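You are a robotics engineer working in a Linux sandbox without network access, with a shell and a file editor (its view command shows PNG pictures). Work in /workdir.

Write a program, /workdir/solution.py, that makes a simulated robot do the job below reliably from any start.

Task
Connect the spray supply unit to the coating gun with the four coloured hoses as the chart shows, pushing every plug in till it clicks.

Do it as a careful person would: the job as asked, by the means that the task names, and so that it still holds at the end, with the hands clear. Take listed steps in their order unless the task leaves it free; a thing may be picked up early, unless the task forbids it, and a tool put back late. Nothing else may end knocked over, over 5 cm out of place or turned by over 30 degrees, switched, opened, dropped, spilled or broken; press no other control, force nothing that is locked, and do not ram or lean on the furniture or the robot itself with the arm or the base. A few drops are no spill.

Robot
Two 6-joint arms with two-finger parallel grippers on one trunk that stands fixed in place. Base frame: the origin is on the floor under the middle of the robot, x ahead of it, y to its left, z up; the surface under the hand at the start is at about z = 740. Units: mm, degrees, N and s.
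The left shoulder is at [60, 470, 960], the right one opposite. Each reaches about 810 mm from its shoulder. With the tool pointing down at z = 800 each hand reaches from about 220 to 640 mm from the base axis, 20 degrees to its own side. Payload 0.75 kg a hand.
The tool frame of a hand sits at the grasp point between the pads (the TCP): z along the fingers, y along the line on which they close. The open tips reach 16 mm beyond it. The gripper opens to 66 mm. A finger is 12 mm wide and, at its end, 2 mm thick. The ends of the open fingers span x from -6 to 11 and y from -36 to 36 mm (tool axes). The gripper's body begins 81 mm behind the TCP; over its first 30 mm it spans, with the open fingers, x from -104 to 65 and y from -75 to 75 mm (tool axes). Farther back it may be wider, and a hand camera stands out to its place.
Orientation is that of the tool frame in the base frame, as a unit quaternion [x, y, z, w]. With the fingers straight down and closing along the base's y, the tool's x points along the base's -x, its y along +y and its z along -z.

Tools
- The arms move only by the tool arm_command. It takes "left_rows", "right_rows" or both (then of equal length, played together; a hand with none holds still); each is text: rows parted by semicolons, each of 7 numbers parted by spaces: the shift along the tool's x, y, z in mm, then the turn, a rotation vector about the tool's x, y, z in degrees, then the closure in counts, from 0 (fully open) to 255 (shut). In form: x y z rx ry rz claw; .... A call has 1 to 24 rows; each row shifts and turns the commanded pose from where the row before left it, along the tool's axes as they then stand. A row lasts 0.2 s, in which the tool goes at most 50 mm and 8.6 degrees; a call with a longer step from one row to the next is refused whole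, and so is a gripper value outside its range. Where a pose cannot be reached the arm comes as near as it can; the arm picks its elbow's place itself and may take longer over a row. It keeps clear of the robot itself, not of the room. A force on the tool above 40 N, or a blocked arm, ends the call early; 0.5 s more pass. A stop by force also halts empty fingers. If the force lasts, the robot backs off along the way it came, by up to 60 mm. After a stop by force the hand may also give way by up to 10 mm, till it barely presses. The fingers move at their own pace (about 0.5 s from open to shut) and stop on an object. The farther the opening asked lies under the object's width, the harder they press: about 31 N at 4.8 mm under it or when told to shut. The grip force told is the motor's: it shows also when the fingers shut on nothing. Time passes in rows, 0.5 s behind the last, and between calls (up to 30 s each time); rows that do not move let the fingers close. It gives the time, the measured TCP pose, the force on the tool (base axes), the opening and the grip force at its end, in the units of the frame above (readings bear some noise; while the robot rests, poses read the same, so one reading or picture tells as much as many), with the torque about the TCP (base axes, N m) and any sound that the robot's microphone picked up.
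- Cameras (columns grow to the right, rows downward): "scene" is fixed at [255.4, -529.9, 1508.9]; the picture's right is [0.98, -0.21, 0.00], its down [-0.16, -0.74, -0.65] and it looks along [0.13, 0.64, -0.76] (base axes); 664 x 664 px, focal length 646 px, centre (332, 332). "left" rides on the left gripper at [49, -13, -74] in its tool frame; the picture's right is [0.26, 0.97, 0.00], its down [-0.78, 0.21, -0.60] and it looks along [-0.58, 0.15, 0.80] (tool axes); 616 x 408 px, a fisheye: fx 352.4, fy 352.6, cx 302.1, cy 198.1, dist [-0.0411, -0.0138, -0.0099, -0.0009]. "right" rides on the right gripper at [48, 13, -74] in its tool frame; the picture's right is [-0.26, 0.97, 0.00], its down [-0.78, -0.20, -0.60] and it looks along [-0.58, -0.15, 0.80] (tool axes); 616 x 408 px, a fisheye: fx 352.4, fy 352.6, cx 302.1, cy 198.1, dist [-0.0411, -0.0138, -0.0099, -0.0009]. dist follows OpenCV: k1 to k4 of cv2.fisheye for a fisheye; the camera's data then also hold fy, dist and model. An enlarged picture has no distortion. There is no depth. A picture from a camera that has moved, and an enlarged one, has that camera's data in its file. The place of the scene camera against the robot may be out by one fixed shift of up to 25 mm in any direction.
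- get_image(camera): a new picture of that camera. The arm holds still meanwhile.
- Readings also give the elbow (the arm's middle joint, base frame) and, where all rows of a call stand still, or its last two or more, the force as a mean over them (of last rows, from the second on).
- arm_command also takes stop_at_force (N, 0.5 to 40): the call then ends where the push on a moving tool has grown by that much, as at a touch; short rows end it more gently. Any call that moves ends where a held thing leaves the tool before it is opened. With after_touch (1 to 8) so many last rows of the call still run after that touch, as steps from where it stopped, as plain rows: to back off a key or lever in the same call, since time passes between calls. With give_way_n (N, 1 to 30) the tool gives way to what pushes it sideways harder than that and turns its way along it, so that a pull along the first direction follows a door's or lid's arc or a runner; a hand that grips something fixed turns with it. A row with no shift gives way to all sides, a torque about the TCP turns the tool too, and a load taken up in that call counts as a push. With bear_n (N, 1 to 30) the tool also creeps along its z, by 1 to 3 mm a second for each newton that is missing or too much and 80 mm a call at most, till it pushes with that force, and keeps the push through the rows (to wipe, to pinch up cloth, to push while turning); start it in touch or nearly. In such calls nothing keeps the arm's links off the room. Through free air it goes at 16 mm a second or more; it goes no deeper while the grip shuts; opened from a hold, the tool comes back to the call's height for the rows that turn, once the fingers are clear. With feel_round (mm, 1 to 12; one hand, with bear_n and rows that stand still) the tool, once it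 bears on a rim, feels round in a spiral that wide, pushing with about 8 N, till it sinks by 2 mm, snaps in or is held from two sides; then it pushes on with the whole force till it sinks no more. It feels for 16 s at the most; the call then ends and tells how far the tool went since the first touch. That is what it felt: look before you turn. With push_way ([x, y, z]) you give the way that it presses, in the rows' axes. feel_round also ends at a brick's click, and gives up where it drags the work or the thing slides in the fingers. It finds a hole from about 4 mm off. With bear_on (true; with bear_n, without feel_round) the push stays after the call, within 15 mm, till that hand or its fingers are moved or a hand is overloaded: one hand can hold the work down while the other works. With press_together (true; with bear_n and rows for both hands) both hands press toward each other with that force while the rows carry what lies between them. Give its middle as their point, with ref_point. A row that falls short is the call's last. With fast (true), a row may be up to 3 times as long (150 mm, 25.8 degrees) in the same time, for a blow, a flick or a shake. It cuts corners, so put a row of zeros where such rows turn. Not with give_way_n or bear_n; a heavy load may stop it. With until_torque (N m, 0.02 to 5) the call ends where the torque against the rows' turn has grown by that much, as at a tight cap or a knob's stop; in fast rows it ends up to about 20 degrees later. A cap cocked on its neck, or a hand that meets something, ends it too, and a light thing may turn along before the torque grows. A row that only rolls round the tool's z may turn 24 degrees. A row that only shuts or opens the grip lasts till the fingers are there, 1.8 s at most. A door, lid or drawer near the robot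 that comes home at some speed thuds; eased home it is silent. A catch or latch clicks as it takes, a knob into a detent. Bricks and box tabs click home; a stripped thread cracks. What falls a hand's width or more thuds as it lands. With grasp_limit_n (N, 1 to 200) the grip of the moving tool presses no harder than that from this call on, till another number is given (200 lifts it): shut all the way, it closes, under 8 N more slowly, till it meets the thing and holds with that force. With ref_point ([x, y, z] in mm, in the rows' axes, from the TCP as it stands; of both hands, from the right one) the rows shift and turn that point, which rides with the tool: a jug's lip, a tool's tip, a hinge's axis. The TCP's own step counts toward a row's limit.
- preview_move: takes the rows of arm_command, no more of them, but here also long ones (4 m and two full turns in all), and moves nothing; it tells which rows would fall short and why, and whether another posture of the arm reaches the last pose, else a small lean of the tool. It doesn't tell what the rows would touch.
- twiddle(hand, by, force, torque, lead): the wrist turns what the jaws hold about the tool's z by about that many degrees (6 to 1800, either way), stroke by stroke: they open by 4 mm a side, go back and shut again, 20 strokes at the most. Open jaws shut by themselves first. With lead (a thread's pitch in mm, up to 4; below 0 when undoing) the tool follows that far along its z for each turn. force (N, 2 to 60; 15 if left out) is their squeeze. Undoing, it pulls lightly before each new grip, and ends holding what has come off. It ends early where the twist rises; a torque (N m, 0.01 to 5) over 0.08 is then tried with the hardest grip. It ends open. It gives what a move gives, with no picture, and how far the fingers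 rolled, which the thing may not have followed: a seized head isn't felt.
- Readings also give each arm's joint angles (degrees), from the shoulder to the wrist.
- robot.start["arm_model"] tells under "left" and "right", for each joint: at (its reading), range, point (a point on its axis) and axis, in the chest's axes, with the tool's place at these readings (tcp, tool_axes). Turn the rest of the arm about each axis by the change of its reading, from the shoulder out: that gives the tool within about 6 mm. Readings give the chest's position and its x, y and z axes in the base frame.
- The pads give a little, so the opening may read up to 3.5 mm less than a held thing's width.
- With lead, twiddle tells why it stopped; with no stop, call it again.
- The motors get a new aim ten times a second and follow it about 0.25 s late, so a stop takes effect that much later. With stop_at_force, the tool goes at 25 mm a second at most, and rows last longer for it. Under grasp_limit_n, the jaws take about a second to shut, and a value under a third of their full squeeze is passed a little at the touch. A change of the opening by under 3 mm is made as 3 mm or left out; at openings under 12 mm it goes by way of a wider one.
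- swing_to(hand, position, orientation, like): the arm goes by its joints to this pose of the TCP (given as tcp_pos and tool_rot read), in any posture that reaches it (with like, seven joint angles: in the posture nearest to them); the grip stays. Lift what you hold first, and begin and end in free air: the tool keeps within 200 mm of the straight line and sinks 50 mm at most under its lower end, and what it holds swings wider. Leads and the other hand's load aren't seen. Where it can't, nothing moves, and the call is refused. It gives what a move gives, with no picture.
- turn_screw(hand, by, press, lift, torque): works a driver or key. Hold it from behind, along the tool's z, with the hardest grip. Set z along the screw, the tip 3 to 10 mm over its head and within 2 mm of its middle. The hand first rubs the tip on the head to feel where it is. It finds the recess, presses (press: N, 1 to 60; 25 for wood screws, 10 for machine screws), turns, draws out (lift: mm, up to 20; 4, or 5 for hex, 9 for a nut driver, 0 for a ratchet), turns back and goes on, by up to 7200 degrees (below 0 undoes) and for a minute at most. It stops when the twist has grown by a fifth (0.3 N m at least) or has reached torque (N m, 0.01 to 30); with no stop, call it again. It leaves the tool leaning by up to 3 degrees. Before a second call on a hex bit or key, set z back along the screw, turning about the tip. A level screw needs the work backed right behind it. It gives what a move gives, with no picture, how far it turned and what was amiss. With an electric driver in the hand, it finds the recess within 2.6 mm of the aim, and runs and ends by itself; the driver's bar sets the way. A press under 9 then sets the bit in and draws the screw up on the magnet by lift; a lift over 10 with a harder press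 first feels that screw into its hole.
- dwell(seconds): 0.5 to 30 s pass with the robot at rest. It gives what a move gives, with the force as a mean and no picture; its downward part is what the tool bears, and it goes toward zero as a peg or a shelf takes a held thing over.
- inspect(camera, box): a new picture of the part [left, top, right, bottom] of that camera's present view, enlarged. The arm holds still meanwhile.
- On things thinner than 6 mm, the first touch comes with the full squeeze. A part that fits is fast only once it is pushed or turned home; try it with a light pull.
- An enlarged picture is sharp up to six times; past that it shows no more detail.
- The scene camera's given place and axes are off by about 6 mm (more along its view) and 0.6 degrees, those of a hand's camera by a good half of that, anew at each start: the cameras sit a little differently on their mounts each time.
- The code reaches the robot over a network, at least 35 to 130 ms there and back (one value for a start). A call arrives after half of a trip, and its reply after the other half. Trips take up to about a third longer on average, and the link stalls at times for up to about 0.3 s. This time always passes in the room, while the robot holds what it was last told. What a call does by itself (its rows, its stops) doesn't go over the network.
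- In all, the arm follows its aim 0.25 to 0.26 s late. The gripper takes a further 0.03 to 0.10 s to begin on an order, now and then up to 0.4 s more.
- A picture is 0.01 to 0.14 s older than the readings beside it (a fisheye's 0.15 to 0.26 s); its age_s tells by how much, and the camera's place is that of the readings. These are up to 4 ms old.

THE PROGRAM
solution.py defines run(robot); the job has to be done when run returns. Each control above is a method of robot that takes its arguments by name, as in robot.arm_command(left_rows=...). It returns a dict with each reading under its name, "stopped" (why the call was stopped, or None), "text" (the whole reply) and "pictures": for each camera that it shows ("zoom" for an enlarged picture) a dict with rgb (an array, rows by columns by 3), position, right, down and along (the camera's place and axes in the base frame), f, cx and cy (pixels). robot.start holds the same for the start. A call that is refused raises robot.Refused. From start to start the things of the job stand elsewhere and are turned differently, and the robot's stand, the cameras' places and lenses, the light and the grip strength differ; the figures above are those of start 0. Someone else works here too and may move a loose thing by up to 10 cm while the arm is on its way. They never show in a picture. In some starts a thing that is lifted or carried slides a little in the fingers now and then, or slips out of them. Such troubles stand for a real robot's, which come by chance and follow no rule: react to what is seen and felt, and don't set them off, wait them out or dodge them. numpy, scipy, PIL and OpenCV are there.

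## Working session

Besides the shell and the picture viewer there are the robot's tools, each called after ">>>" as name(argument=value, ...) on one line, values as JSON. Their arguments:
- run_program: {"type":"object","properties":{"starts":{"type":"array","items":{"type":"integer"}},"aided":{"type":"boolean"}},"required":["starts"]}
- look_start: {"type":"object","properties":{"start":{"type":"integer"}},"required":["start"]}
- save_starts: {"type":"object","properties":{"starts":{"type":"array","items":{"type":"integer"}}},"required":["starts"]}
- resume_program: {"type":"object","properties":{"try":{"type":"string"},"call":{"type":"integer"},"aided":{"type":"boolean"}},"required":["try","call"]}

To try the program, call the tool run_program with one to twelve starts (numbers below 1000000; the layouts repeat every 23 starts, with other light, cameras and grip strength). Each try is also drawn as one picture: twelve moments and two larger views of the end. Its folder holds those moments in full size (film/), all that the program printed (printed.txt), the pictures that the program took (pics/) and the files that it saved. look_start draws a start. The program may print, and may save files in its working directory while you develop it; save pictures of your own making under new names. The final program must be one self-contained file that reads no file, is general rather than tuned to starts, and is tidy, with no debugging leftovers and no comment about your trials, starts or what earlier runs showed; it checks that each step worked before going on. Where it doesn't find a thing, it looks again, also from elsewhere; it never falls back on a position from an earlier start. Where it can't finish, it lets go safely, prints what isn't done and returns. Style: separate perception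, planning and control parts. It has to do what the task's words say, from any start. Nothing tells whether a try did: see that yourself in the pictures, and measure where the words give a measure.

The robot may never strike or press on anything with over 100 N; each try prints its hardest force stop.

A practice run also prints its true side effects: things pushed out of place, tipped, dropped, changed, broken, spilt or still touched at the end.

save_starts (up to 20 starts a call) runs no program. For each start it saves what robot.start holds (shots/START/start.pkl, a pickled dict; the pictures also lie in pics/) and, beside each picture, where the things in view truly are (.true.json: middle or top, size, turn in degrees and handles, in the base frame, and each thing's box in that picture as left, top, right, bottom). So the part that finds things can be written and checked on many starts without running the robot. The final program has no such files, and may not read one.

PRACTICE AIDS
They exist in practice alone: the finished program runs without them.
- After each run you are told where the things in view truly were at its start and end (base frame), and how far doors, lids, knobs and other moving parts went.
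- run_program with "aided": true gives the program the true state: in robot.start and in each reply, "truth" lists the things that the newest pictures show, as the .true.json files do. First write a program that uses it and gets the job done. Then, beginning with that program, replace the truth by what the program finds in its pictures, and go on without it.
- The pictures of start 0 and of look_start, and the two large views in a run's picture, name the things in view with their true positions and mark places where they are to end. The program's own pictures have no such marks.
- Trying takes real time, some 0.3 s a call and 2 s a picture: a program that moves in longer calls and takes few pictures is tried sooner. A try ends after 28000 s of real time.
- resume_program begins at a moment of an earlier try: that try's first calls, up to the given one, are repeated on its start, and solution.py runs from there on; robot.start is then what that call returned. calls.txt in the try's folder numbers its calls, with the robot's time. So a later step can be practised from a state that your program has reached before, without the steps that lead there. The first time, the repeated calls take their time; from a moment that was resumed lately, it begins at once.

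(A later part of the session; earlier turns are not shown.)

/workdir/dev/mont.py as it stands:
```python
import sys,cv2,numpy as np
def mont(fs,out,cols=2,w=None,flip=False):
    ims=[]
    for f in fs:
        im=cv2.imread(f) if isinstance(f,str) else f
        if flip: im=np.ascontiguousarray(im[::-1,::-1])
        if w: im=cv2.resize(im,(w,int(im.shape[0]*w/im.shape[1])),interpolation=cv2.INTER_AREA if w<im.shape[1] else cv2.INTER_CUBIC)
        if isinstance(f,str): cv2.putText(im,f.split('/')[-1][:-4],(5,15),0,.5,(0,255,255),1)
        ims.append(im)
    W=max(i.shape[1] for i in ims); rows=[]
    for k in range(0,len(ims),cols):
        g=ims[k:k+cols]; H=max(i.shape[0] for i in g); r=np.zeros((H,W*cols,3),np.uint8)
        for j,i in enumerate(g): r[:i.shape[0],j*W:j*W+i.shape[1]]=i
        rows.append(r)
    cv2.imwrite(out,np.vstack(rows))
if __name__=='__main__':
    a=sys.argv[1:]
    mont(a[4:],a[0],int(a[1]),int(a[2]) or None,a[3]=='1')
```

```bash
cd /workdir; head -90 runs/013_start22/log.txt | cut -c1-260
```

```text
  0.0 #0   mount [ 46.9 -14.5 -77.9]
  0.0 #0   row supply [501.2 313.4 501.2 268.1 500.7 222.9 501.2 179.4]
  4.6 #1   r move [ 270. -500.  990.] [ 0. -0.  0.] err [-1.6 -0.2 -3.9] [ 1.3  0.6 -0.2] F [0.7 0.9 6. ] open 66.0
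  6.6 #2   l move [351.8 208.5 985.4] [ 0. -0.  0.] err [-0.2  0.7 -2.1] [0.3 0.3 0. ] F [1.9 0.  5.6] open 66.0
  6.6 #3   mount [ 46.9 -14.5 -77.9]
  6.6 #3   row supply [502.7 313.4 502.7 268.2 502.7 222.2 502.2 176.3]
  6.6 #3   bench {'supply': array([504. , 248.2])} {'left': (array([0. , 0. , 0.1]), array([ 0.4, -0.3,  0.5])), 'right': (array([-0., -0.,  0.]), array([ 0.,  0., -0.]))}
  9.4 #4   l move [360.5 224.5 853.2] [ 0. 28.  0.] err [ 0.3 -0.3  1.2] [-0.2 -0.  -0.3] F [ 1.3 -0.8  7.4] open 66.0
  9.4 #5   bench {'supply': array([507.3, 249. ])} {'left': (array([ 0. ,  0. , -1.9]), array([ 0.5, -1.1,  0.6])), 'right': (array([ 0.,  0., -0.]), array([0., 0., 0.]))}
  9.4 #5   mount [ 50.6  13.2 -76.8]
  9.4 #5   row gun [511.1  14.5 508.4 -31.7 506.7 -78.2]
 13.3 #6   l move [270. 500. 990.] [ 0. -0.  0.] err [-1.   0.4  2.9] [-0.2 -0.8  0.1] F [ 3.5 -1.1 -7.5] open 66.0
 18.0 #7   r move [326.    7.  952.4] [ 0. 12.  0.] err [-4.7  2.6  1.2] [ 0.2  0.1 -0.1] F [ -8.1 -21.2  -4.6] open 66.0
 18.0 #8   mount [ 50.7  13.2 -76.8]
 18.0 #8   row gun [511.4  64.6 508.   18.7 504.7 -27.1 502.6 -74. ]
 18.0 #8   bench {'supply': array([507.3, 249. ]), 'gun': array([505. ,   5.3])} {'left': (array([-0. , -0. , -1.9]), array([ 0.5, -1.1,  0.6])), 'right': (array([ 0. , -0. , -0.1]), array([-0.3,  0.3,  3.3]))}
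 20.5 #9   r move [364.4  30.3 856.2] [ 0. 28.  0.] err [-2.6  2.6 -0.1] [0.1 0.1 0.1] F [ -7.6 -17.6   3.1] open 66.0
 20.5 #10   bench {'supply': array([507.3, 249. ]), 'gun': array([508.1,  11.3])} {'left': (array([ 0. ,  0. , -1.9]), array([ 0.5, -1.1,  0.6])), 'right': (array([-0. ,  0. , -0.3]), array([ 0.1, -0.2,  4.6]))}
 25.7 #11   r move [ 270. -500.  990.] [ 0. -0.  0.] err [-1.3  1.8 -2.3] [ 1.4  0.3 -0.3] F [-8.1  1.3 -6.5] open 66.0
 28.1 #12   l move [318.5 318.  962.1] [  0. -18.   0.] err [ 0.1 -2.4  0.6] [ 0.1 -0.1  0.1] F [-12.7   6.4  -3.8] open 66.0
 28.1 #13   found v13 yellow [298.  400.3 748.5] head 90 match 0.95 TRUE [298.0, 398.0, 747.0] yaw 88.0 tilt 90 ERR [0.  2.3 1.5]
 28.1 #13   found v13 red [478.4 274.7 748.5] head 84 match 0.95 TRUE [477.0, 271.0, 748.0] yaw 84.0 tilt 88 ERR [1.4 3.7 0.5]
 28.1 #13   found v13 white [394.4 458.4 748.4] head 79 match 0.78 TRUE [394.0, 457.0, 747.0] yaw 80.0 tilt 90 ERR [0.4 1.4 1.4]
 28.1 #13   found v13 blue [442.9 279.6 748.5] head 76 match 0.94 TRUE [442.0, 277.0, 747.0] yaw 76.0 tilt 90 ERR [0.9 2.6 1.5]
 28.1 #13 CONNECT red hose to socket 3 of the supply unit 1
 28.1 #13   plan left Grasp(skew=-20, pitch=38, roll=-18, along=-3, opening=28) cost 17.0 True 0
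 34.7 #14   l move [412.2 213.8 852.9] [ 64.1  38.  -18. ] err [1.5 0.1 1.1] [ 0.4 -0.5 -0.1] F [-6.4 11.9  3. ] open 66.0
 34.7 #15   found v15 red [479.5 272.2 748.4] head 84 match 0.95 TRUE [477.0, 271.0, 748.0] yaw 84.0 tilt 88 ERR [2.5 1.2 0.4]
 34.7 #15   fit_plug v15 red [476.  268.  752.9] head 80.9 tilt -2.9 moved [-3.5 -4.2  4.6] inhand [  5.4   1.4 129.9] pitch 34.0 sup 0.76 match 0.92 TRUE [477.0, 271.0, 748.0] yaw 84.0 tilt 88 ERR [-1.  -3.   4.9]
 34.7 #15   plan left Grasp(skew=-20, pitch=22, roll=-18, along=-7, opening=28) cost 9.3 True 153
 37.1 #16   l grip 28 28.0
 39.0 #17   l move [454.2 254.9 799.2] [ 60.9  22.  -18. ] err [-0.7 -1.4 -0.3] [-0.3 -0.   0.1] F [-9.4  7.2  5.7] open 28.0
 39.0 #18   fit_plug v18 red [477.1 270.2 748.7] head 81.5 tilt -1.2 moved [ 1.1  2.2 -4.2] inhand [-6.4  3.9 57.3] pitch 15.2 sup 0.85 match 0.91 TRUE [477.0, 271.0, 748.0] yaw 84.0 tilt 88 ERR [ 0.1 -0.8  0.7]
 40.9 #19   l move [464.1 260.6 777.4] [ 61.5  22.  -18. ] err [ 0.  -0.8 -0.2] [-0.   0.4 -0.1] F [-10.    6.    6.3] open 28.0
 42.1 #20   l move [471.  263.7 763.3] [ 61.5  22.  -18. ] err [-0.4 -0.9  1.2] [-0.   0.4 -0.1] F [-10.2   6.2   6.8] open 28.0
 43.6 #21   l grip 0 12.4
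 45.2 #22     [] stopped in row 3 (left hand): the held thing left the tool; the commanded pose is now the measured one
 46.6 #23   l grip 28 28.0
 48.1 #24   l move [417.3 239.2 874. ] [ 61.9  21.7 -18. ] err [-0.2  1.7  2.8] [-0.3 -0.5  0.1] F [ 4.6 -3.  -7.7] open 28.0
 48.1 #24 PRINT red hose to socket 3 of the supply unit: the left arm was stopped: stopped in row 3 (left hand): the held thing left the tool; the commanded pose is now the measured one
 48.1 #24 CONNECT red hose to socket 3 of the supply unit 2
 52.7 #25   l move [318.5 188.  962.1] [  0. -18.   0.] err [-1.1  2.3 -0.5] [ 0.1 -0.4  0.1] F [-11.1  10.7  -3.1] open 66.0
 52.7 #26   found v26 red [490.2 275.5 748.5] head 80 match 0.95 TRUE [487.0, 271.0, 749.0] yaw 81.0 tilt 90 ERR [ 3.2  4.5 -0.5]
 52.7 #26   plan left Grasp(skew=180, pitch=0, roll=38, along=-31, opening=15) cost 9.1 False 0
 59.9 #28   l move [403.4 255.4 853.5] [-100.   -0.   38.] err [-0.5  0.2 -1.2] [ 0.3 -0.   0.1] F [  8.2 -10.2  -6. ] open 66.0
 59.9 #29 PRINT red hose to socket 3 of the supply unit: the plug is no longer where it was seen
 59.9 #29 CONNECT blue hose to socket 1 of the supply unit 1
 59.9 #29   plan left Grasp(skew=0, pitch=22, roll=-10, along=-3, opening=28) cost 1.2 True 0
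 69.1 #31   l move [410.1 236.7 871.7] [ 76.4  22.  -10. ] err [1.1 0.8 0.4] [ 0.1 -0.1  0. ] F [-9.8 10.8  0.5] open 66.0
 69.1 #32   found v32 blue [444.6 277.2 748.5] head 77 match 0.95 TRUE [442.0, 277.0, 747.0] yaw 76.0 tilt 90 ERR [2.6 0.2 1.5]
 69.1 #32   fit_plug v32 blue [442.8 273.9 753. ] head 76.3 tilt 2.9 moved [-1.8 -3.3  4.4] inhand [  4.7  -0.7 128.3] pitch 19.2 sup 0.70 match 0.95 TRUE [442.0, 277.0, 747.0] yaw 76.0 tilt 90 ERR [ 0.8 -3.1  6. ]
 69.1 #32   plan left Grasp(skew=0, pitch=22, roll=-10, along=-3, opening=28) cost 1.1 True 132
 71.8 #33   l grip 28 28.0
 73.4 #34   l move [430.5 258.4 799.5] [ 76.3  22.  -10. ] err [ 0.4 -0.  -0.7] [-0.1 -0.2  0.2] F [ 1.4 -2.   6.6] open 28.0
 73.4 #35   fit_plug v35 blue [442.4 275.2 748.5] head 76.8 tilt 0.3 moved [-0.4  1.2 -4.5] inhand [ 0.   1.9 54.1] pitch 21.6 sup 0.85 match 0.95 TRUE [442.0, 277.0, 747.0] yaw 76.0 tilt 90 ERR [ 0.4 -1.8  1.5]
 75.4 #36   l move [435.1 266.1 776.8] [ 76.8  22.  -10. ] err [ 0.4  0.3 -0.7] [-0.   0.1  0.1] F [ 1.3 -2.7  5.6] open 28.0
 76.7 #37   l move [439.  271.4 762.2] [ 76.8  22.  -10. ] err [-0.1  0.5 -0.6] [0.1 0.1 0.1] F [-0.6 -0.3  5.3] open 28.0
 78.1 #38   l grip 0 15.6
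 79.4 #39   l move [425.9 253.8 811.5] [ 76.8  22.1 -10. ] err [-2.1  0.2 -3.3] [0.5 0.6 0.2] F [ 0.1  0.8 -9.4] open 15.6
 79.4 #40   fit_plug v40 blue [427.7 257.5 794.2] head 77.1 tilt 1.1 moved [-0.1  1.4 -0.6] inhand [ 0.3  0.2 14.9] pitch 21.3 sup 0.86 match 0.88 TRUE [427.0, 259.0, 794.0] yaw 77.0 tilt 90 ERR [ 0.7 -1.5  0.2]
 84.1 #41   l move [444.3 312.8 804.5] [ 0.1 21.3 -0. ] err [ 0.8 -0.   0.7] [-0.4 -0.1  0.1] F [-10.2   4.6   5.8] open 15.6
 84.1 #42   fit_plug v42 blue [450.2 313.1 791. ] head 0.5 tilt 0.2 moved [ 0.1  0.  -0.1] inhand [ 0.3  0.2 15.1] pitch 21.3 sup 0.89 match 0.84 TRUE [451.0, 312.0, 792.0] yaw 0.0 tilt 90 ERR [-0.8  1.1 -1. ]
 84.1 #42   fit_ring v42 [503.3 315.8 790. ] guess [507.3 317.  788.5] sup 0.85
 85.8 #43   l move [460.2 315.6 804.1] [-0.2 21.3  0.1] err [-0.4 -0.6  0.2] [-0.5  0.2 -0.1] F [-12.1   4.9   3.3] open 15.6
 85.8 #44   fit_plug v44 blue [464.8 315.4 790.1] head -0.1 tilt -0.3 moved [-0. -0.  0.] inhand [ 0.3  0.2 15.1] pitch 21.3 sup 0.90 match 0.84 TRUE [466.0, 314.0, 791.0] yaw -1.0 tilt 89 ERR [-1.2  1.4 -0.9]
 85.8 #44   fit_ring v44 [503.5 315.8 790. ] guess [503.3 315.8 791. ] sup 0.86
 85.8 #44   PUSH socket [503.5 315.8 790. ] vs bench [-3.7 -2.2 -0.5] roll 0 grip [-5.2 -0.2 14.1] [-0.2 21.3  0.1]
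 87.5 #45   l move [471.5 315.6 804.1] [-0.2 21.3  0.1] err [-0.2 -0.5  0.1] [-0.  -0.1 -0. ] F [-11.8   5.4   3.1] open 15.6
 88.6 #46   l press [482.5 315.6 804.1] err [-2.6 -0.4 -0.7] [ 0.1  0.5 -0. ] F [-17.9   5.3   6.6] [] 
 89.6 #47   l press [488.5 315.6 804.1] err [-6.6 -0.3 -3.4] [0.3 1.2 0.1] F [-25.4   6.9   7.1] [] 
 90.7 #48   l press [492.5 315.6 804.1] err [-9.3 -0.8 -7. ] [0.6 2.1 0.2] F [-31.1   7.7   7.3] [] 
 91.7 #49   l press [495.5 315.6 804.1] err [-12.2  -0.8  -7. ] [0.4 2.2 0.1] F [-26.6   5.7  -5.8] [] 
 92.7 #50   l press [498.5 315.6 804.1] err [-13.2  -0.8 -10.3] [0.5 2.5 0.2] F [-30.8   7.4   9.7] [] 
 94.2 #51   l move [460.5 315.6 804.1] [-0.2 21.3  0.1] err [-0.1  0.7  0.2] [-0.   0.3  0.1] F [14.4 -4.9 -7.4] open 13.8
 94.2 #52   fit_plug v52 blue [463.1 316.7 791.2] head 0.2 tilt 25.9 moved [-2.4 -0.   1.5] inhand [ 1.9  0.1 12.9] pitch -4.8 sup 0.85 match 0.91 TRUE [464.0, 315.0, 793.0] yaw 13.0 tilt 116 ERR [-0.9  1.7 -1.8]
 94.2 #52   fit_ring v52 [503.5 315.6 789.8] guess [503.5 316.8 790. ] sup 0.86
 94.2 #52   PUSH socket [503.5 315.6 789.8] vs bench [-3.8 -2.3 -0.7] roll 0 grip [ 3.  -0.1 12.7] [-0.2 -4.8 -0. ]
 96.5 #53   l move [479.7 315.5 802.5] [-0.2 -4.8  0. ] err [-2.9 -0.3  0.1] [0.6 0.3 0.7] F [-24.4   7.    6.6] open 13.8
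 97.5 #54   l move [479.7 315.5 802.5] [-0.2 -4.8  0. ] err [-2.9 -0.5  0.2] [0.4 0.7 0.7] F [-24.3   5.4  12.6] open 13.9
 98.6 #55   l move [479.7 315.5 802.5] [-0.2 -4.8  0. ] err [-2.8 -0.9  0.3] [0.  0.6 0.8] F [ 3.6 -5.1  2.5] open 13.8
 99.6 #56   l move [479.7 315.5 802.5] [-0.2 -4.8  0. ] err [-2.5 -0.9  0.2] [0.  0.5 0.8] F [-32.6   8.   13.8] open 13.8
100.6 #57     [] stopped in row 2 (left hand): the force on the tool passed its limit at 46 N (the readings are from after the stop); the commanded pose is now the measured one
100.6 #57   l press [490.7 315.5 802.5] err [-14.5  -0.7   1. ] [0.3 1.4 0.8] F [ 4.4 -1.3  5.8] [] stopped in row 2 (left hand): the force on the tool passed its limit at 46 N (the readings are from after the stop); the commanded pose is now the measured one
101.6 #58   l move [468.7 315.5 802.5] [-0.2 -4.8  0. ] err [ 5.3  1.7 -3.1] [ 0.2 -1.8 -1.1] F [17.4 -5.  -6.2] open 13.8
101.6 #59   fit_plug v59 blue [471.3 317.6 786.4] head -1.1 tilt 1.9 moved [-0. -0. -0.] inhand [ 2.   0.1 12.9] pitch -4.8 sup 0.82 match 0.87 TRUE [472.0, 317.0, 786.0] yaw -1.0 tilt 92 ERR [-0.7  0.6  0.4]
101.6 #59   fit_ring v59 [504.8 314.9 791.1] guess [503.5 314.6 792.8] sup 0.81
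101.6 #59   PUSH socket [504.8 314.9 791.1] vs bench [-2.4 -3.1  0.6] roll 0 grip [ 3.  -0.1 12.7] [-0.3 -4.8 -0. ]
103.1 #60   l move [481.1 314.8 803.7] [-0.3 -4.8  0. ] err [-1.3 -0.9  2.2] [ 0.  -0.7  0.9] F [-32.8   9.1  11.7] open 13.8
104.4 #61     [] stopped in row 2 (left hand): the force on the tool passed its limit at 40 N (the readings are from after the stop); the commanded pose is now the measured one
105.7 #62   l move [447.3 314.1 806.4] [ 0.7 -4.6  0.2] err [ 3.8  0.1 -0.6] [-0.  -0.8 -0.3] F [15.7 -7.  -6.9] open 13.8
```

```bash
cd /workdir; grep -E "PRINT|plan |grip 0|snap|pop|thud" runs/013_start22/log.txt | cut -c1-200 | head -70; cat dev/stiff.py; cd runs/013_start22; python3 ../../dev/mont.py ../../tmp/m.png 3 616 0 v013.jpg v015.jpg v018.jpg v029.jpg v032.jpg v042.jpg
```

```text
 28.1 #13   plan left Grasp(skew=-20, pitch=38, roll=-18, along=-3, opening=28) cost 17.0 True 0
 34.7 #15   plan left Grasp(skew=-20, pitch=22, roll=-18, along=-7, opening=28) cost 9.3 True 153
 43.6 #21   l grip 0 12.4
 48.1 #24 PRINT red hose to socket 3 of the supply unit: the left arm was stopped: stopped in row 3 (left hand): the held thing left the tool; the commanded pose is now the measured one
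 52.7 #26   plan left Grasp(skew=180, pitch=0, roll=38, along=-31, opening=15) cost 9.1 False 0
 59.9 #29 PRINT red hose to socket 3 of the supply unit: the plug is no longer where it was seen
 59.9 #29   plan left Grasp(skew=0, pitch=22, roll=-10, along=-3, opening=28) cost 1.2 True 0
 69.1 #32   plan left Grasp(skew=0, pitch=22, roll=-10, along=-3, opening=28) cost 1.1 True 132
 78.1 #38   l grip 0 15.6
115.9 #66 PRINT blue hose to socket 1 of the supply unit: the left arm was stopped: stopped in row 2 (left hand): the force on the tool passed its limit at 40 N (the readings are from after the stop);
120.8 #68   plan left Grasp(skew=0, pitch=30, roll=0, along=-3, opening=28) cost 0.5 True 0
125.3 #70   plan left Grasp(skew=0, pitch=22, roll=0, along=-3, opening=28) cost 0.3 True 198
139.2 #81   l grip 0 15.7
165.8 #102 PRINT blue hose to socket 1 of the supply unit: the plug has moved too far in the fingers
169.7 #104   plan left Grasp(skew=180, pitch=0, roll=38, along=-31, opening=15) cost 9.1 False 0
176.9 #107 PRINT red hose to socket 3 of the supply unit: the plug is no longer where it was seen
183.4 #110   plan left Grasp(skew=0, pitch=22, roll=0, along=-3, opening=28) cost 0.0 True 0
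187.7 #112   plan left Grasp(skew=0, pitch=22, roll=0, along=-3, opening=28) cost 0.1 True 192
198.8 #120   l grip 0 15.4
237.7 #152 PRINT blue hose to socket 1 of the supply unit: the plug did not click in
237.7 #152   plan left Grasp(skew=0, pitch=22, roll=0, along=-3, opening=28) cost 0.0 True 0
240.4 #154   plan left Grasp(skew=0, pitch=22, roll=0, along=-3, opening=28) cost 0.1 True 0
249.2 #160   l grip 0 15.8
292.9 #194 PRINT white hose to socket 4 of the supply unit: the plug did not click in
297.8 #196   plan left Grasp(skew=0, pitch=22, roll=0, along=-3, opening=28) cost 0.0 True 0
303.4 #198   plan left Grasp(skew=0, pitch=30, roll=0, along=-3, opening=28) cost 0.3 True 0
312.1 #204   l grip 0 14.2
330.5 #215 PRINT white hose to socket 4 of the supply unit: the socket was not seen
330.5 #215   plan left Grasp(skew=0, pitch=22, roll=0, along=-3, opening=28) cost 0.0 True 0
332.8 #217   plan left Grasp(skew=0, pitch=22, roll=0, along=-3, opening=28) cost 0.1 True 0
342.7 #224   l grip 0 15.8
385.4 #257 PRINT yellow hose to socket 2 of the supply unit: the plug has moved too far in the fingers
390.5 #259   plan left Grasp(skew=0, pitch=22, roll=0, along=-3, opening=28) cost 0.0 True 0
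396.1 #261   plan left Grasp(skew=0, pitch=30, roll=0, along=-3, opening=28) cost 0.1 True 22
405.1 #267   l grip 0 15.8
444.6 #297     ['heard: thud, thud'] None
444.6 #297 PRINT yellow hose to socket 2 of the supply unit: the plug has moved too far in the fingers
449.9 #299   plan left Grasp(skew=180, pitch=0, roll=38, along=-31, opening=15) cost 9.1 False 0
457.2 #302 PRINT red hose to socket 3 of the supply unit: the plug is no longer where it was seen
463.7 #305   plan left Grasp(skew=0, pitch=22, roll=0, along=-3, opening=28) cost 0.0 True 0
468.5 #307   plan left Grasp(skew=0, pitch=22, roll=0, along=-3, opening=28) cost 0.2 True 51
477.4 #313   l grip 0 15.8
487.3 #321   l press [483.3 315.5 803.9] err [-2.8 -0.5 -0.4] [0.  0.6 0.1] F [-17.3   5.9   5. ] ['thud, thud'] 
488.3 #322   l press [489.3 315.5 803.9] err [-6.7 -0.7 -5.4] [ 0.3  1.5 -0.1] F [-23.6   5.8   3.7] ['thud, thud'] 
489.4 #323   l press [493.3 315.5 803.9] err [-9.4 -0.6 -8.9] [0.5 1.7 0.1] F [-29.2   9.1   4.2] ['thud, thud'] 
490.4 #324   l press [496.3 315.5 803.9] err [-12.2  -0.5  -8.4] [ 0.3  2.2 -0. ] F [-25.9   6.5  -7.8] ['thud, thud'] 
491.5 #325   l press [499.3 315.5 803.9] err [-13.7  -0.4 -10.2] [0.4 2.4 0.5] F [-36.6  10.5   4.8] ['thud, thud'] 
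508.0 #335 PRINT blue hose to socket 1 of the supply unit: the left arm was stopped: stopped in row 2 (left hand): the force on the tool passed its limit at 40 N (the readings are from after the stop)
512.5 #337   plan left Grasp(skew=0, pitch=22, roll=0, along=-3, opening=28) cost 0.0 True 0
517.8 #339   plan left Grasp(skew=0, pitch=22, roll=0, along=-3, opening=28) cost 0.1 True 0
526.7 #345   l grip 0 0.0
530.6 #347 PRINT white hose to socket 4 of the supply unit: the fingers are 0 mm apart, so they do not hold the plug
586.3 #380 PRINT yellow hose to socket 2 of the supply unit: the plug was not found
592.9 #383   plan left Grasp(skew=180, pitch=0, roll=38, along=-31, opening=15) cost 9.1 False 0
600.1 #386 PRINT red hose to socket 3 of the supply unit: the plug is no longer where it was seen
606.7 #389   plan left Grasp(skew=0, pitch=22, roll=0, along=-3, opening=28) cost 0.0 True 0
612.0 #391   plan left Grasp(skew=0, pitch=22, roll=0, along=-3, opening=28) cost 0.1 True 0
622.3 #398   l grip 0 15.8
635.4 #409   l press [484.9 176.6 802.8] err [-4.3 -1.   1.4] [-0.1  0.4  0.2] F [-21.6  13.6   8.4] ['thud, thud'] 
636.4 #410   l press [490.9 176.6 802.8] err [-8.4 -1.2 -1.6] [0.2 1.1 0.3] F [-27.2  16.    7.7] ['thud, thud'] 
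637.5 #411   l press [494.9 176.6 802.8] err [-10.4  -1.   -3.8] [0.4 1.6 0.6] F [-30.2  17.    8. ] ['thud, thud'] 
638.5 #412   l press [497.9 176.6 802.8] err [-13.1  -1.1  -5.7] [0.4 1.8 0.6] F [-33.5  19.9   8.8] ['thud, thud'] 
639.5 #413   l press [500.9 176.6 802.8] err [-15.7  -0.8  -7.2] [0.5 2.  0.9] F [ 6.8 -6.   0.9] ['thud, thud'] stopped in row 2 (left hand): the force on the tool passed its limit at 40 N (the readi
644.8 #418   l press [487.4 176.6 802.6] err [-3.  -1.3  0.6] [0.1 0.4 0.3] F [-21.9  13.1   4.6] ['thud, thud'] 
645.8 #419   l press [493.4 176.6 802.6] err [-7.3 -1.5  0.5] [0.5 1.2 0.2] F [-33.2  19.4   9.9] ['thud, thud'] 
646.8 #420   l press [497.4 176.6 802.6] err [-11.5  -1.3   0.7] [ 0.7  1.5 -0.2] F [ 5.4 -3.5  4.9] ['thud, thud'] stopped in row 2 (left hand): the force on the tool passed its limit at 40 N (the re
652.0 #425   l press [487.8 176.5 803.1] err [-2.8 -0.9  0.4] [ 0.1  0.3 -0.1] F [-21.4  13.4   3.6] ['thud, thud'] 
653.1 #426   l press [493.8 176.5 803.1] err [-8.5 -1.   0.7] [ 0.5  1.1 -0. ] F [ 2.3 -2.6  4. ] ['thud, thud'] stopped in row 2 (left hand): the force on the tool passed its limit at 40 N (the readi
664.2 #431 PRINT white hose to socket 4 of the supply unit: the plug did not click in
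720.4 #464 PRINT yellow hose to socket 2 of the supply unit: the plug was not found
import sys; sys.path.insert(0,'dev')
from face import *
for run,s in [('005_start0',0),('006_start0',0),('006_start23',23),('009_start0',0)]:
  st=pickle.load(open(f'shots/{s}/start.pkl','rb'))
  try: LOG=pickle.load(open(f'runs/{run}/log.pkl','rb'))
  except Exception as e: print(run,e); continue
  for side in ['left','right']:
    K=Kin(st,side); A=[];T=[];Q=[]
    for e in LOG:
        if e[0]!=side: continue
        _,p,R,rep=e
        if rep['stopped']: break
        pm=np.array(rep[side+'_tcp_pos']); Rm=Rot.from_quat(rep[side+'_tool_rot']).as_matrix()
        q,_=K.ik(pm,Rm,np.radians(np.array(rep[side+'_joint angles'])[Kin.J])); qc,er=K.ik(p,R,q)
        J=K.fk(q)[2]; F=rep.get(side+'_mean force',rep[side+'_force'])
        tau=J.T@np.r_[np.array(F)/1000,rep[side+'_moment']]
        if np.abs(qc-q).max()<.06: A.append(np.degrees(qc-q)); T.append(tau); Q.append(np.degrees(q))
    A=np.array(A);T=np.array(T)
    if len(A)<6: continue
    print(run,side,len(A))
    for j in range(6):
        c=np.polyfit(A[:,j],T[:,j],1); r=T[:,j]-np.polyval(c,A[:,j]); print('   j',j,'K Nm/deg %.3f  Nm/rad %.1f off %.2f  resid %.2f (deg %.2f)'%(c[0],c[0]*57.3,c[1],r.std(),r.std()/abs(c[0])),'tau range',T[:,j].min().round(2),T[:,j].max().round(2),'lag range',A[:,j].min().round(2),A[:,j].max().round(2))
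```

View /workdir/tmp/m.png

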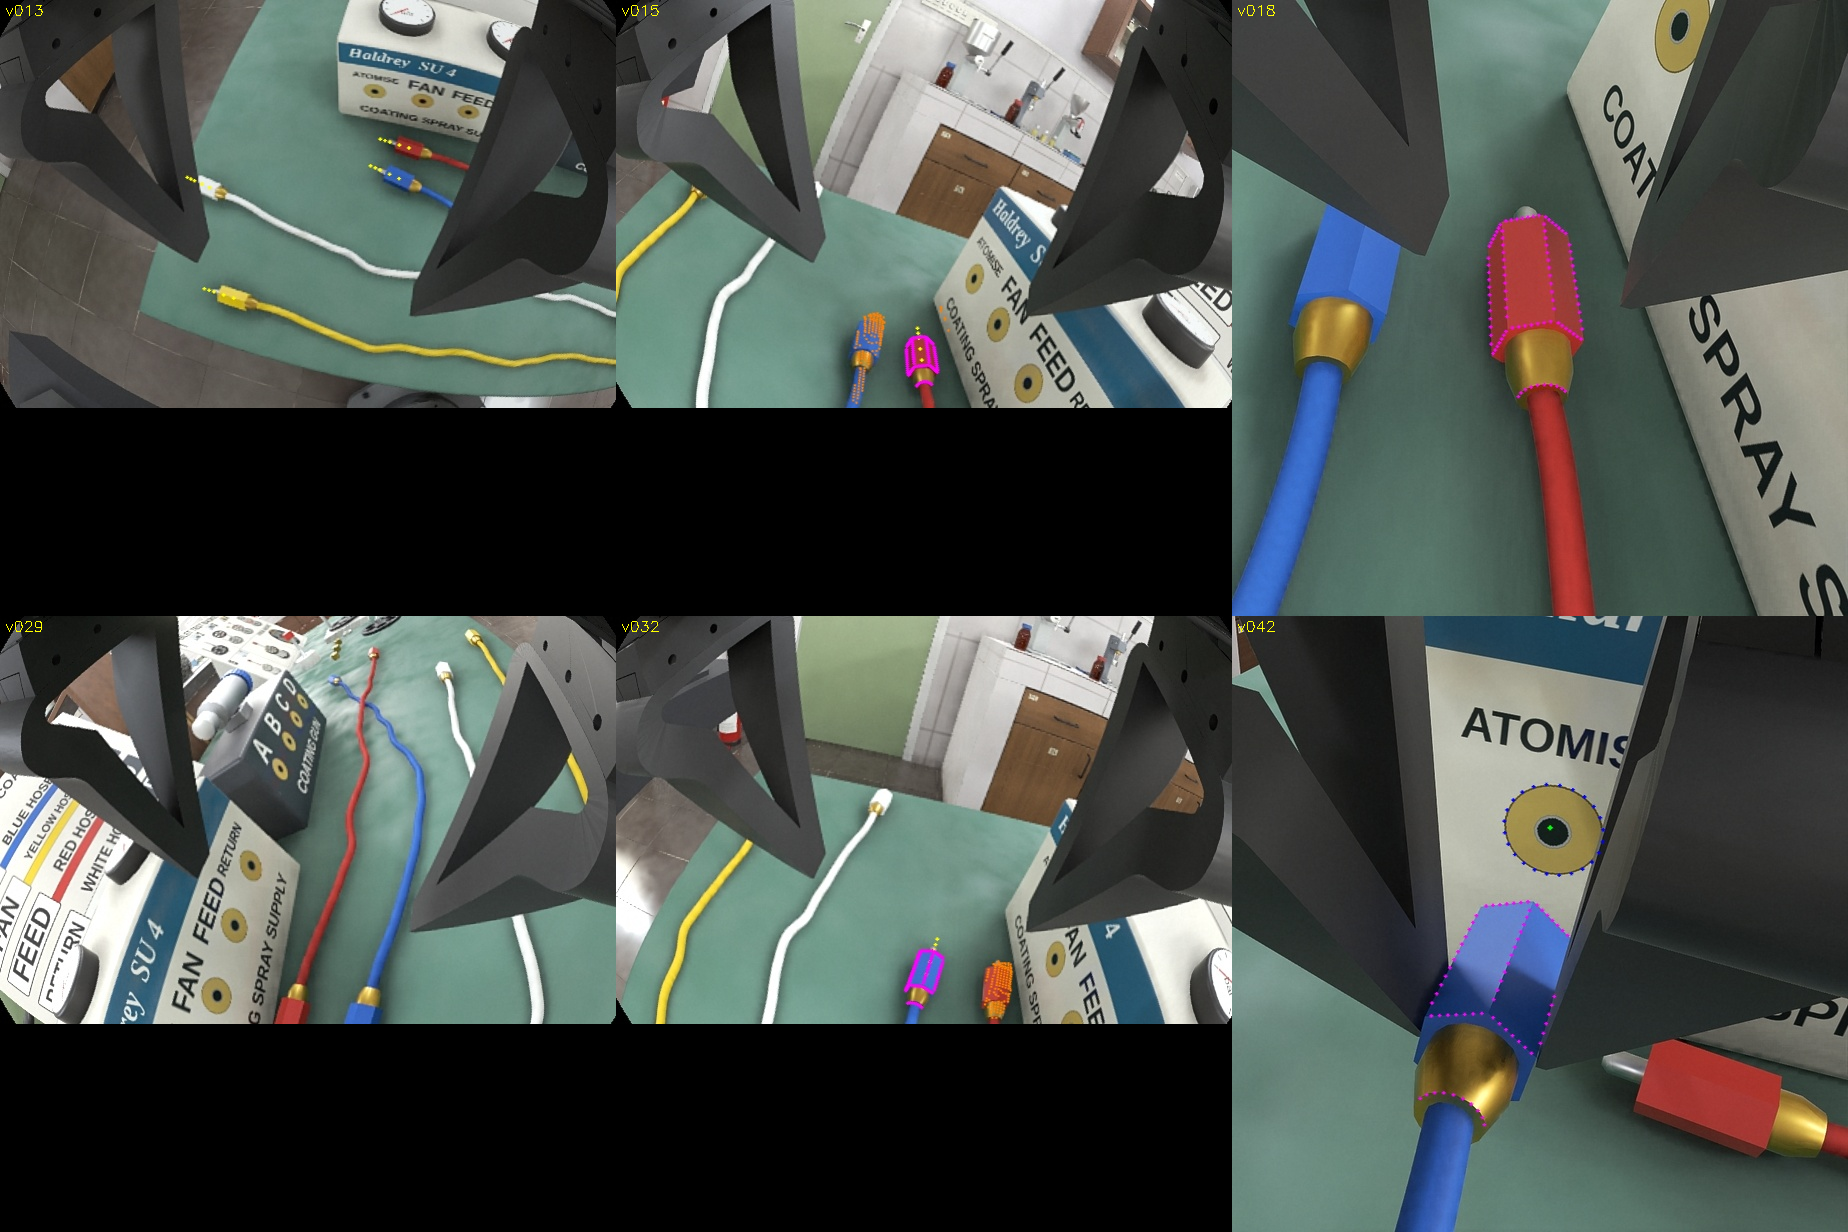

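```bash
cd /workdir; python3 dev/stiff.py 2>&1 | tail -50; sed -n 40,50p runs/013_start22/calls.txt; cat runs/010_start0/printed.txt | cut -c1-220 | head -60
```

```text
005_start0 left 61
   j 0 K Nm/deg -1.694  Nm/rad -97.1 off -0.05  resid 0.57 (deg 0.33) tau range -1.51 1.44 lag range -0.39 0.44
   j 1 K Nm/deg -0.864  Nm/rad -49.5 off 0.11  resid 1.31 (deg 1.52) tau range -3.52 3.32 lag range -1.63 0.99
   j 2 K Nm/deg -5.921  Nm/rad -339.3 off -0.27  resid 1.73 (deg 0.29) tau range -5.12 5.32 lag range -1.33 0.69
   j 3 K Nm/deg 0.523  Nm/rad 29.9 off 0.22  resid 0.19 (deg 0.37) tau range -0.37 0.46 lag range -0.88 0.15
   j 4 K Nm/deg 4.198  Nm/rad 240.5 off 0.03  resid 1.37 (deg 0.33) tau range -2.63 2.72 lag range -0.58 0.45
   j 5 K Nm/deg 0.074  Nm/rad 4.3 off 0.00  resid 0.05 (deg 0.69) tau range -0.08 0.11 lag range -0.5 1.04
005_start0 right 61
   j 0 K Nm/deg -2.587  Nm/rad -148.2 off 0.15  resid 0.35 (deg 0.13) tau range -1.18 1.14 lag range -0.21 0.32
   j 1 K Nm/deg -0.583  Nm/rad -33.4 off 0.14  resid 1.74 (deg 2.98) tau range -3.84 4.07 lag range -2.16 0.86
   j 2 K Nm/deg -6.384  Nm/rad -365.8 off 2.18  resid 2.71 (deg 0.43) tau range -5.51 6.12 lag range -0.58 1.15
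   j 3 K Nm/deg 0.038  Nm/rad 2.1 off 0.03  resid 0.05 (deg 1.31) tau range -0.13 0.11 lag range -1.07 -0.4
   j 4 K Nm/deg 4.896  Nm/rad 280.5 off 2.67  resid 1.82 (deg 0.37) tau range -3.32 3.35 lag range -0.98 0.05
   j 5 K Nm/deg 0.134  Nm/rad 7.7 off -0.07  resid 0.04 (deg 0.28) tau range -0.09 0.08 lag range -0.05 0.91
006_start0 left 26
   j 0 K Nm/deg -1.872  Nm/rad -107.3 off -0.17  resid 0.57 (deg 0.30) tau range -1.9 0.92 lag range -0.48 0.51
   j 1 K Nm/deg -0.981  Nm/rad -56.2 off 0.32  resid 1.37 (deg 1.40) tau range -2.86 3.39 lag range -1.75 1.4
   j 2 K Nm/deg -5.264  Nm/rad -301.6 off -0.70  resid 2.18 (deg 0.41) tau range -4.65 5.24 lag range -0.96 0.76
   j 3 K Nm/deg -0.092  Nm/rad -5.2 off 0.10  resid 0.25 (deg 2.74) tau range -0.29 0.77 lag range -1.03 0.58
   j 4 K Nm/deg 1.828  Nm/rad 104.8 off -0.23  resid 1.68 (deg 0.92) tau range -2.96 2.94 lag range -0.72 0.71
   j 5 K Nm/deg 0.023  Nm/rad 1.3 off 0.02  resid 0.06 (deg 2.71) tau range -0.07 0.13 lag range -0.7 1.09
006_start0 right 18
   j 0 K Nm/deg -4.158  Nm/rad -238.2 off 0.08  resid 0.37 (deg 0.09) tau range -1.35 1.0 lag range -0.23 0.3
   j 1 K Nm/deg -0.702  Nm/rad -40.3 off 0.27  resid 1.62 (deg 2.31) tau range -3.51 2.64 lag range -1.74 1.24
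   j 2 K Nm/deg -7.069  Nm/rad -405.1 off 0.01  resid 2.56 (deg 0.36) tau range -4.9 7.22 lag range -0.92 0.54
   j 3 K Nm/deg 0.034  Nm/rad 1.9 off 0.09  resid 0.19 (deg 5.51) tau range -0.17 0.72 lag range -0.74 0.25
   j 4 K Nm/deg -1.957  Nm/rad -112.1 off 0.56  resid 2.36 (deg 1.20) tau range -3.49 4.81 lag range -0.43 0.23
   j 5 K Nm/deg 0.015  Nm/rad 0.8 off 0.00  resid 0.04 (deg 2.66) tau range -0.06 0.08 lag range -0.08 0.68
006_start23 left 24
   j 0 K Nm/deg -0.890  Nm/rad -51.0 off -0.16  resid 0.68 (deg 0.76) tau range -2.09 1.11 lag range -0.58 0.24
   j 1 K Nm/deg -1.156  Nm/rad -66.3 off -0.01  resid 1.23 (deg 1.06) tau range -2.69 3.73 lag range -1.77 1.08
   j 2 K Nm/deg -5.323  Nm/rad -305.0 off 0.69  resid 1.77 (deg 0.33) tau range -4.38 5.04 lag range -0.86 0.78
   j 3 K Nm/deg 0.127  Nm/rad 7.3 off 0.05  resid 0.21 (deg 1.65) tau range -0.3 0.72 lag range -0.92 0.62
   j 4 K Nm/deg 0.358  Nm/rad 20.5 off 0.16  resid 1.66 (deg 4.64) tau range -2.85 2.78 lag range -0.81 0.34
   j 5 K Nm/deg 0.059  Nm/rad 3.4 off -0.01  resid 0.06 (deg 1.08) tau range -0.13 0.1 lag range -0.47 1.01
006_start23 right 17
   j 0 K Nm/deg 1.181  Nm/rad 67.7 off 0.08  resid 0.65 (deg 0.55) tau range -0.96 1.51 lag range -0.25 0.25
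   j 1 K Nm/deg -0.639  Nm/rad -36.6 off 0.21  resid 1.68 (deg 2.64) tau range -3.79 2.55 lag range -1.76 1.09
   j 2 K Nm/deg -7.366  Nm/rad -422.1 off 0.29  resid 2.39 (deg 0.32) tau range -5.66 7.13 lag range -0.96 0.53
   j 3 K Nm/deg -0.095  Nm/rad -5.5 off 0.00  resid 0.21 (deg 2.18) tau range -0.3 0.63 lag range -0.76 0.03
   j 4 K Nm/deg 3.309  Nm/rad 189.6 off -0.21  resid 2.64 (deg 0.80) tau range -4.31 5.06 lag range -0.62 0.35
   j 5 K Nm/deg -0.005  Nm/rad -0.3 off 0.01  resid 0.06 (deg 10.67) tau range -0.09 0.1 lag range -0.29 0.55
009_start0 left 15
   j 0 K Nm/deg -1.339  Nm/rad -76.7 off 0.08  resid 0.31 (deg 0.23) tau range -0.38 1.39 lag range -0.61 0.31
   j 1 K Nm/deg -0.142  Nm/rad -8.1 off 2.60  resid 1.13 (deg 8.01) tau range 0.67 4.66 lag range -2.31 0.07
   j 2 K Nm/deg -8.426  Nm/rad -482.8 off 2.23  resid 1.81 (deg 0.21) tau range -4.63 12.14 lag range -1.25 0.59
   j 3 K Nm/deg 0.167  Nm/rad 9.6 off 0.40  resid 0.38 (deg 2.29) tau range -0.33 1.15 lag range -0.29 0.72
   j 4 K Nm/deg -5.171  Nm/rad -296.3 off 1.03  resid 1.69 (deg 0.33) tau range -2.92 6.26 lag range -1.12 0.46
   j 5 K Nm/deg -0.031  Nm/rad -1.8 off -0.01  resid 0.06 (deg 1.79) tau range -0.09 0.09 lag range -0.56 0.9
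40 79.5 s inspect
41 84.1 s arm_command
42 84.2 s inspect
43 85.8 s arm_command
44 85.9 s inspect
45 87.5 s arm_command
46 88.6 s arm_command
47 89.6 s arm_command
48 90.7 s arm_command
49 91.7 s arm_command
50 92.7 s arm_command
   plug [493.0, 268.0, 791.0] -89.0 88
l cmd [483.3 261.9 802.7] pm [485.8 261.8 802.5] lag [ 0.15 -0.25  0.36  0.01  0.16  0.02] F [16.7, -9.8, -0.4] open 16.0 31.5 54.2 
[]
   plug [493.0, 268.0, 790.0] -89.0 88
l cmd [480.8 261.9 802.7] pm [485.5 261.9 802.5] lag [ 0.32 -0.41  0.61 -0.01  0.37  0.31] F [23.6, -10.1, -5.2] open 16.0 31.0 55.5 
[]
   plug [493.0, 268.0, 790.0] -89.0 89
l cmd [478.3 261.9 802.7] pm [484.  262.  802.8] lag [ 0.38 -0.45  0.73  0.07  0.39  0.32] F [25.4, -10.3, -3.9] open 16.0 31.0 56.8 
[]
   plug [491.0, 268.0, 790.0] -89.0 89
l cmd [475.8 261.9 802.7] pm [474.6 262.4 799.6] lag [-0.   -0.35 -0.06 -0.06  0.03 -0.12] F [10.7, -5.9, -4.1] open 16.0 30.6 58.0 
['heard: pop']
   plug [482.0, 268.0, 788.0] -89.0 90
l cmd [485.8 261.9 802.7] pm [478.3 262.  802.4] lag [-0.39  0.6  -1.01 -0.4  -0.42 -0.33] F [-18.9, 10.3, 1.3] open 16.0 31.0 59.1 
l cmd [485.8 261.9 802.7] pm [481.7 261.1 804.1] lag [-0.28  0.56 -0.64 -0.24 -0.12 -0.34] F [-9.5, 4.2, 2.3] open 26.9 0.1 60.5 
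   plug [474.0, 306.0, 749.0] -54.0 87
l cmd [475.8 261.9 842.7] pm [473.6 262.5 833. ] lag [-0.09 -1.2  -0.02  0.09  0.13 -0.51] F [14.9, -8.3, -8.4] open 26.9 0.1 61.8 
   plug [474.0, 306.0, 749.0] -54.0 87
l cmd [475.8 261.9 842.7] pm [472.4 262.2 833.3] lag [-0.26 -1.07 -0.19  0.28  0.06 -0.8 ] F [8.5, -4.2, -7.5] open 65.8 0.0 63.5 
  settle l [430. 263. 810.] err [-3.2  1.3  2.7] [ 0.08 -0.08  0.11] lag [ 0.04 -0.88 -0.1   0.44 -0.36 -0.33] [13.6, -7.2, -7.3] 
   plug [474.0, 306.0, 749.0] -54.0 87
```

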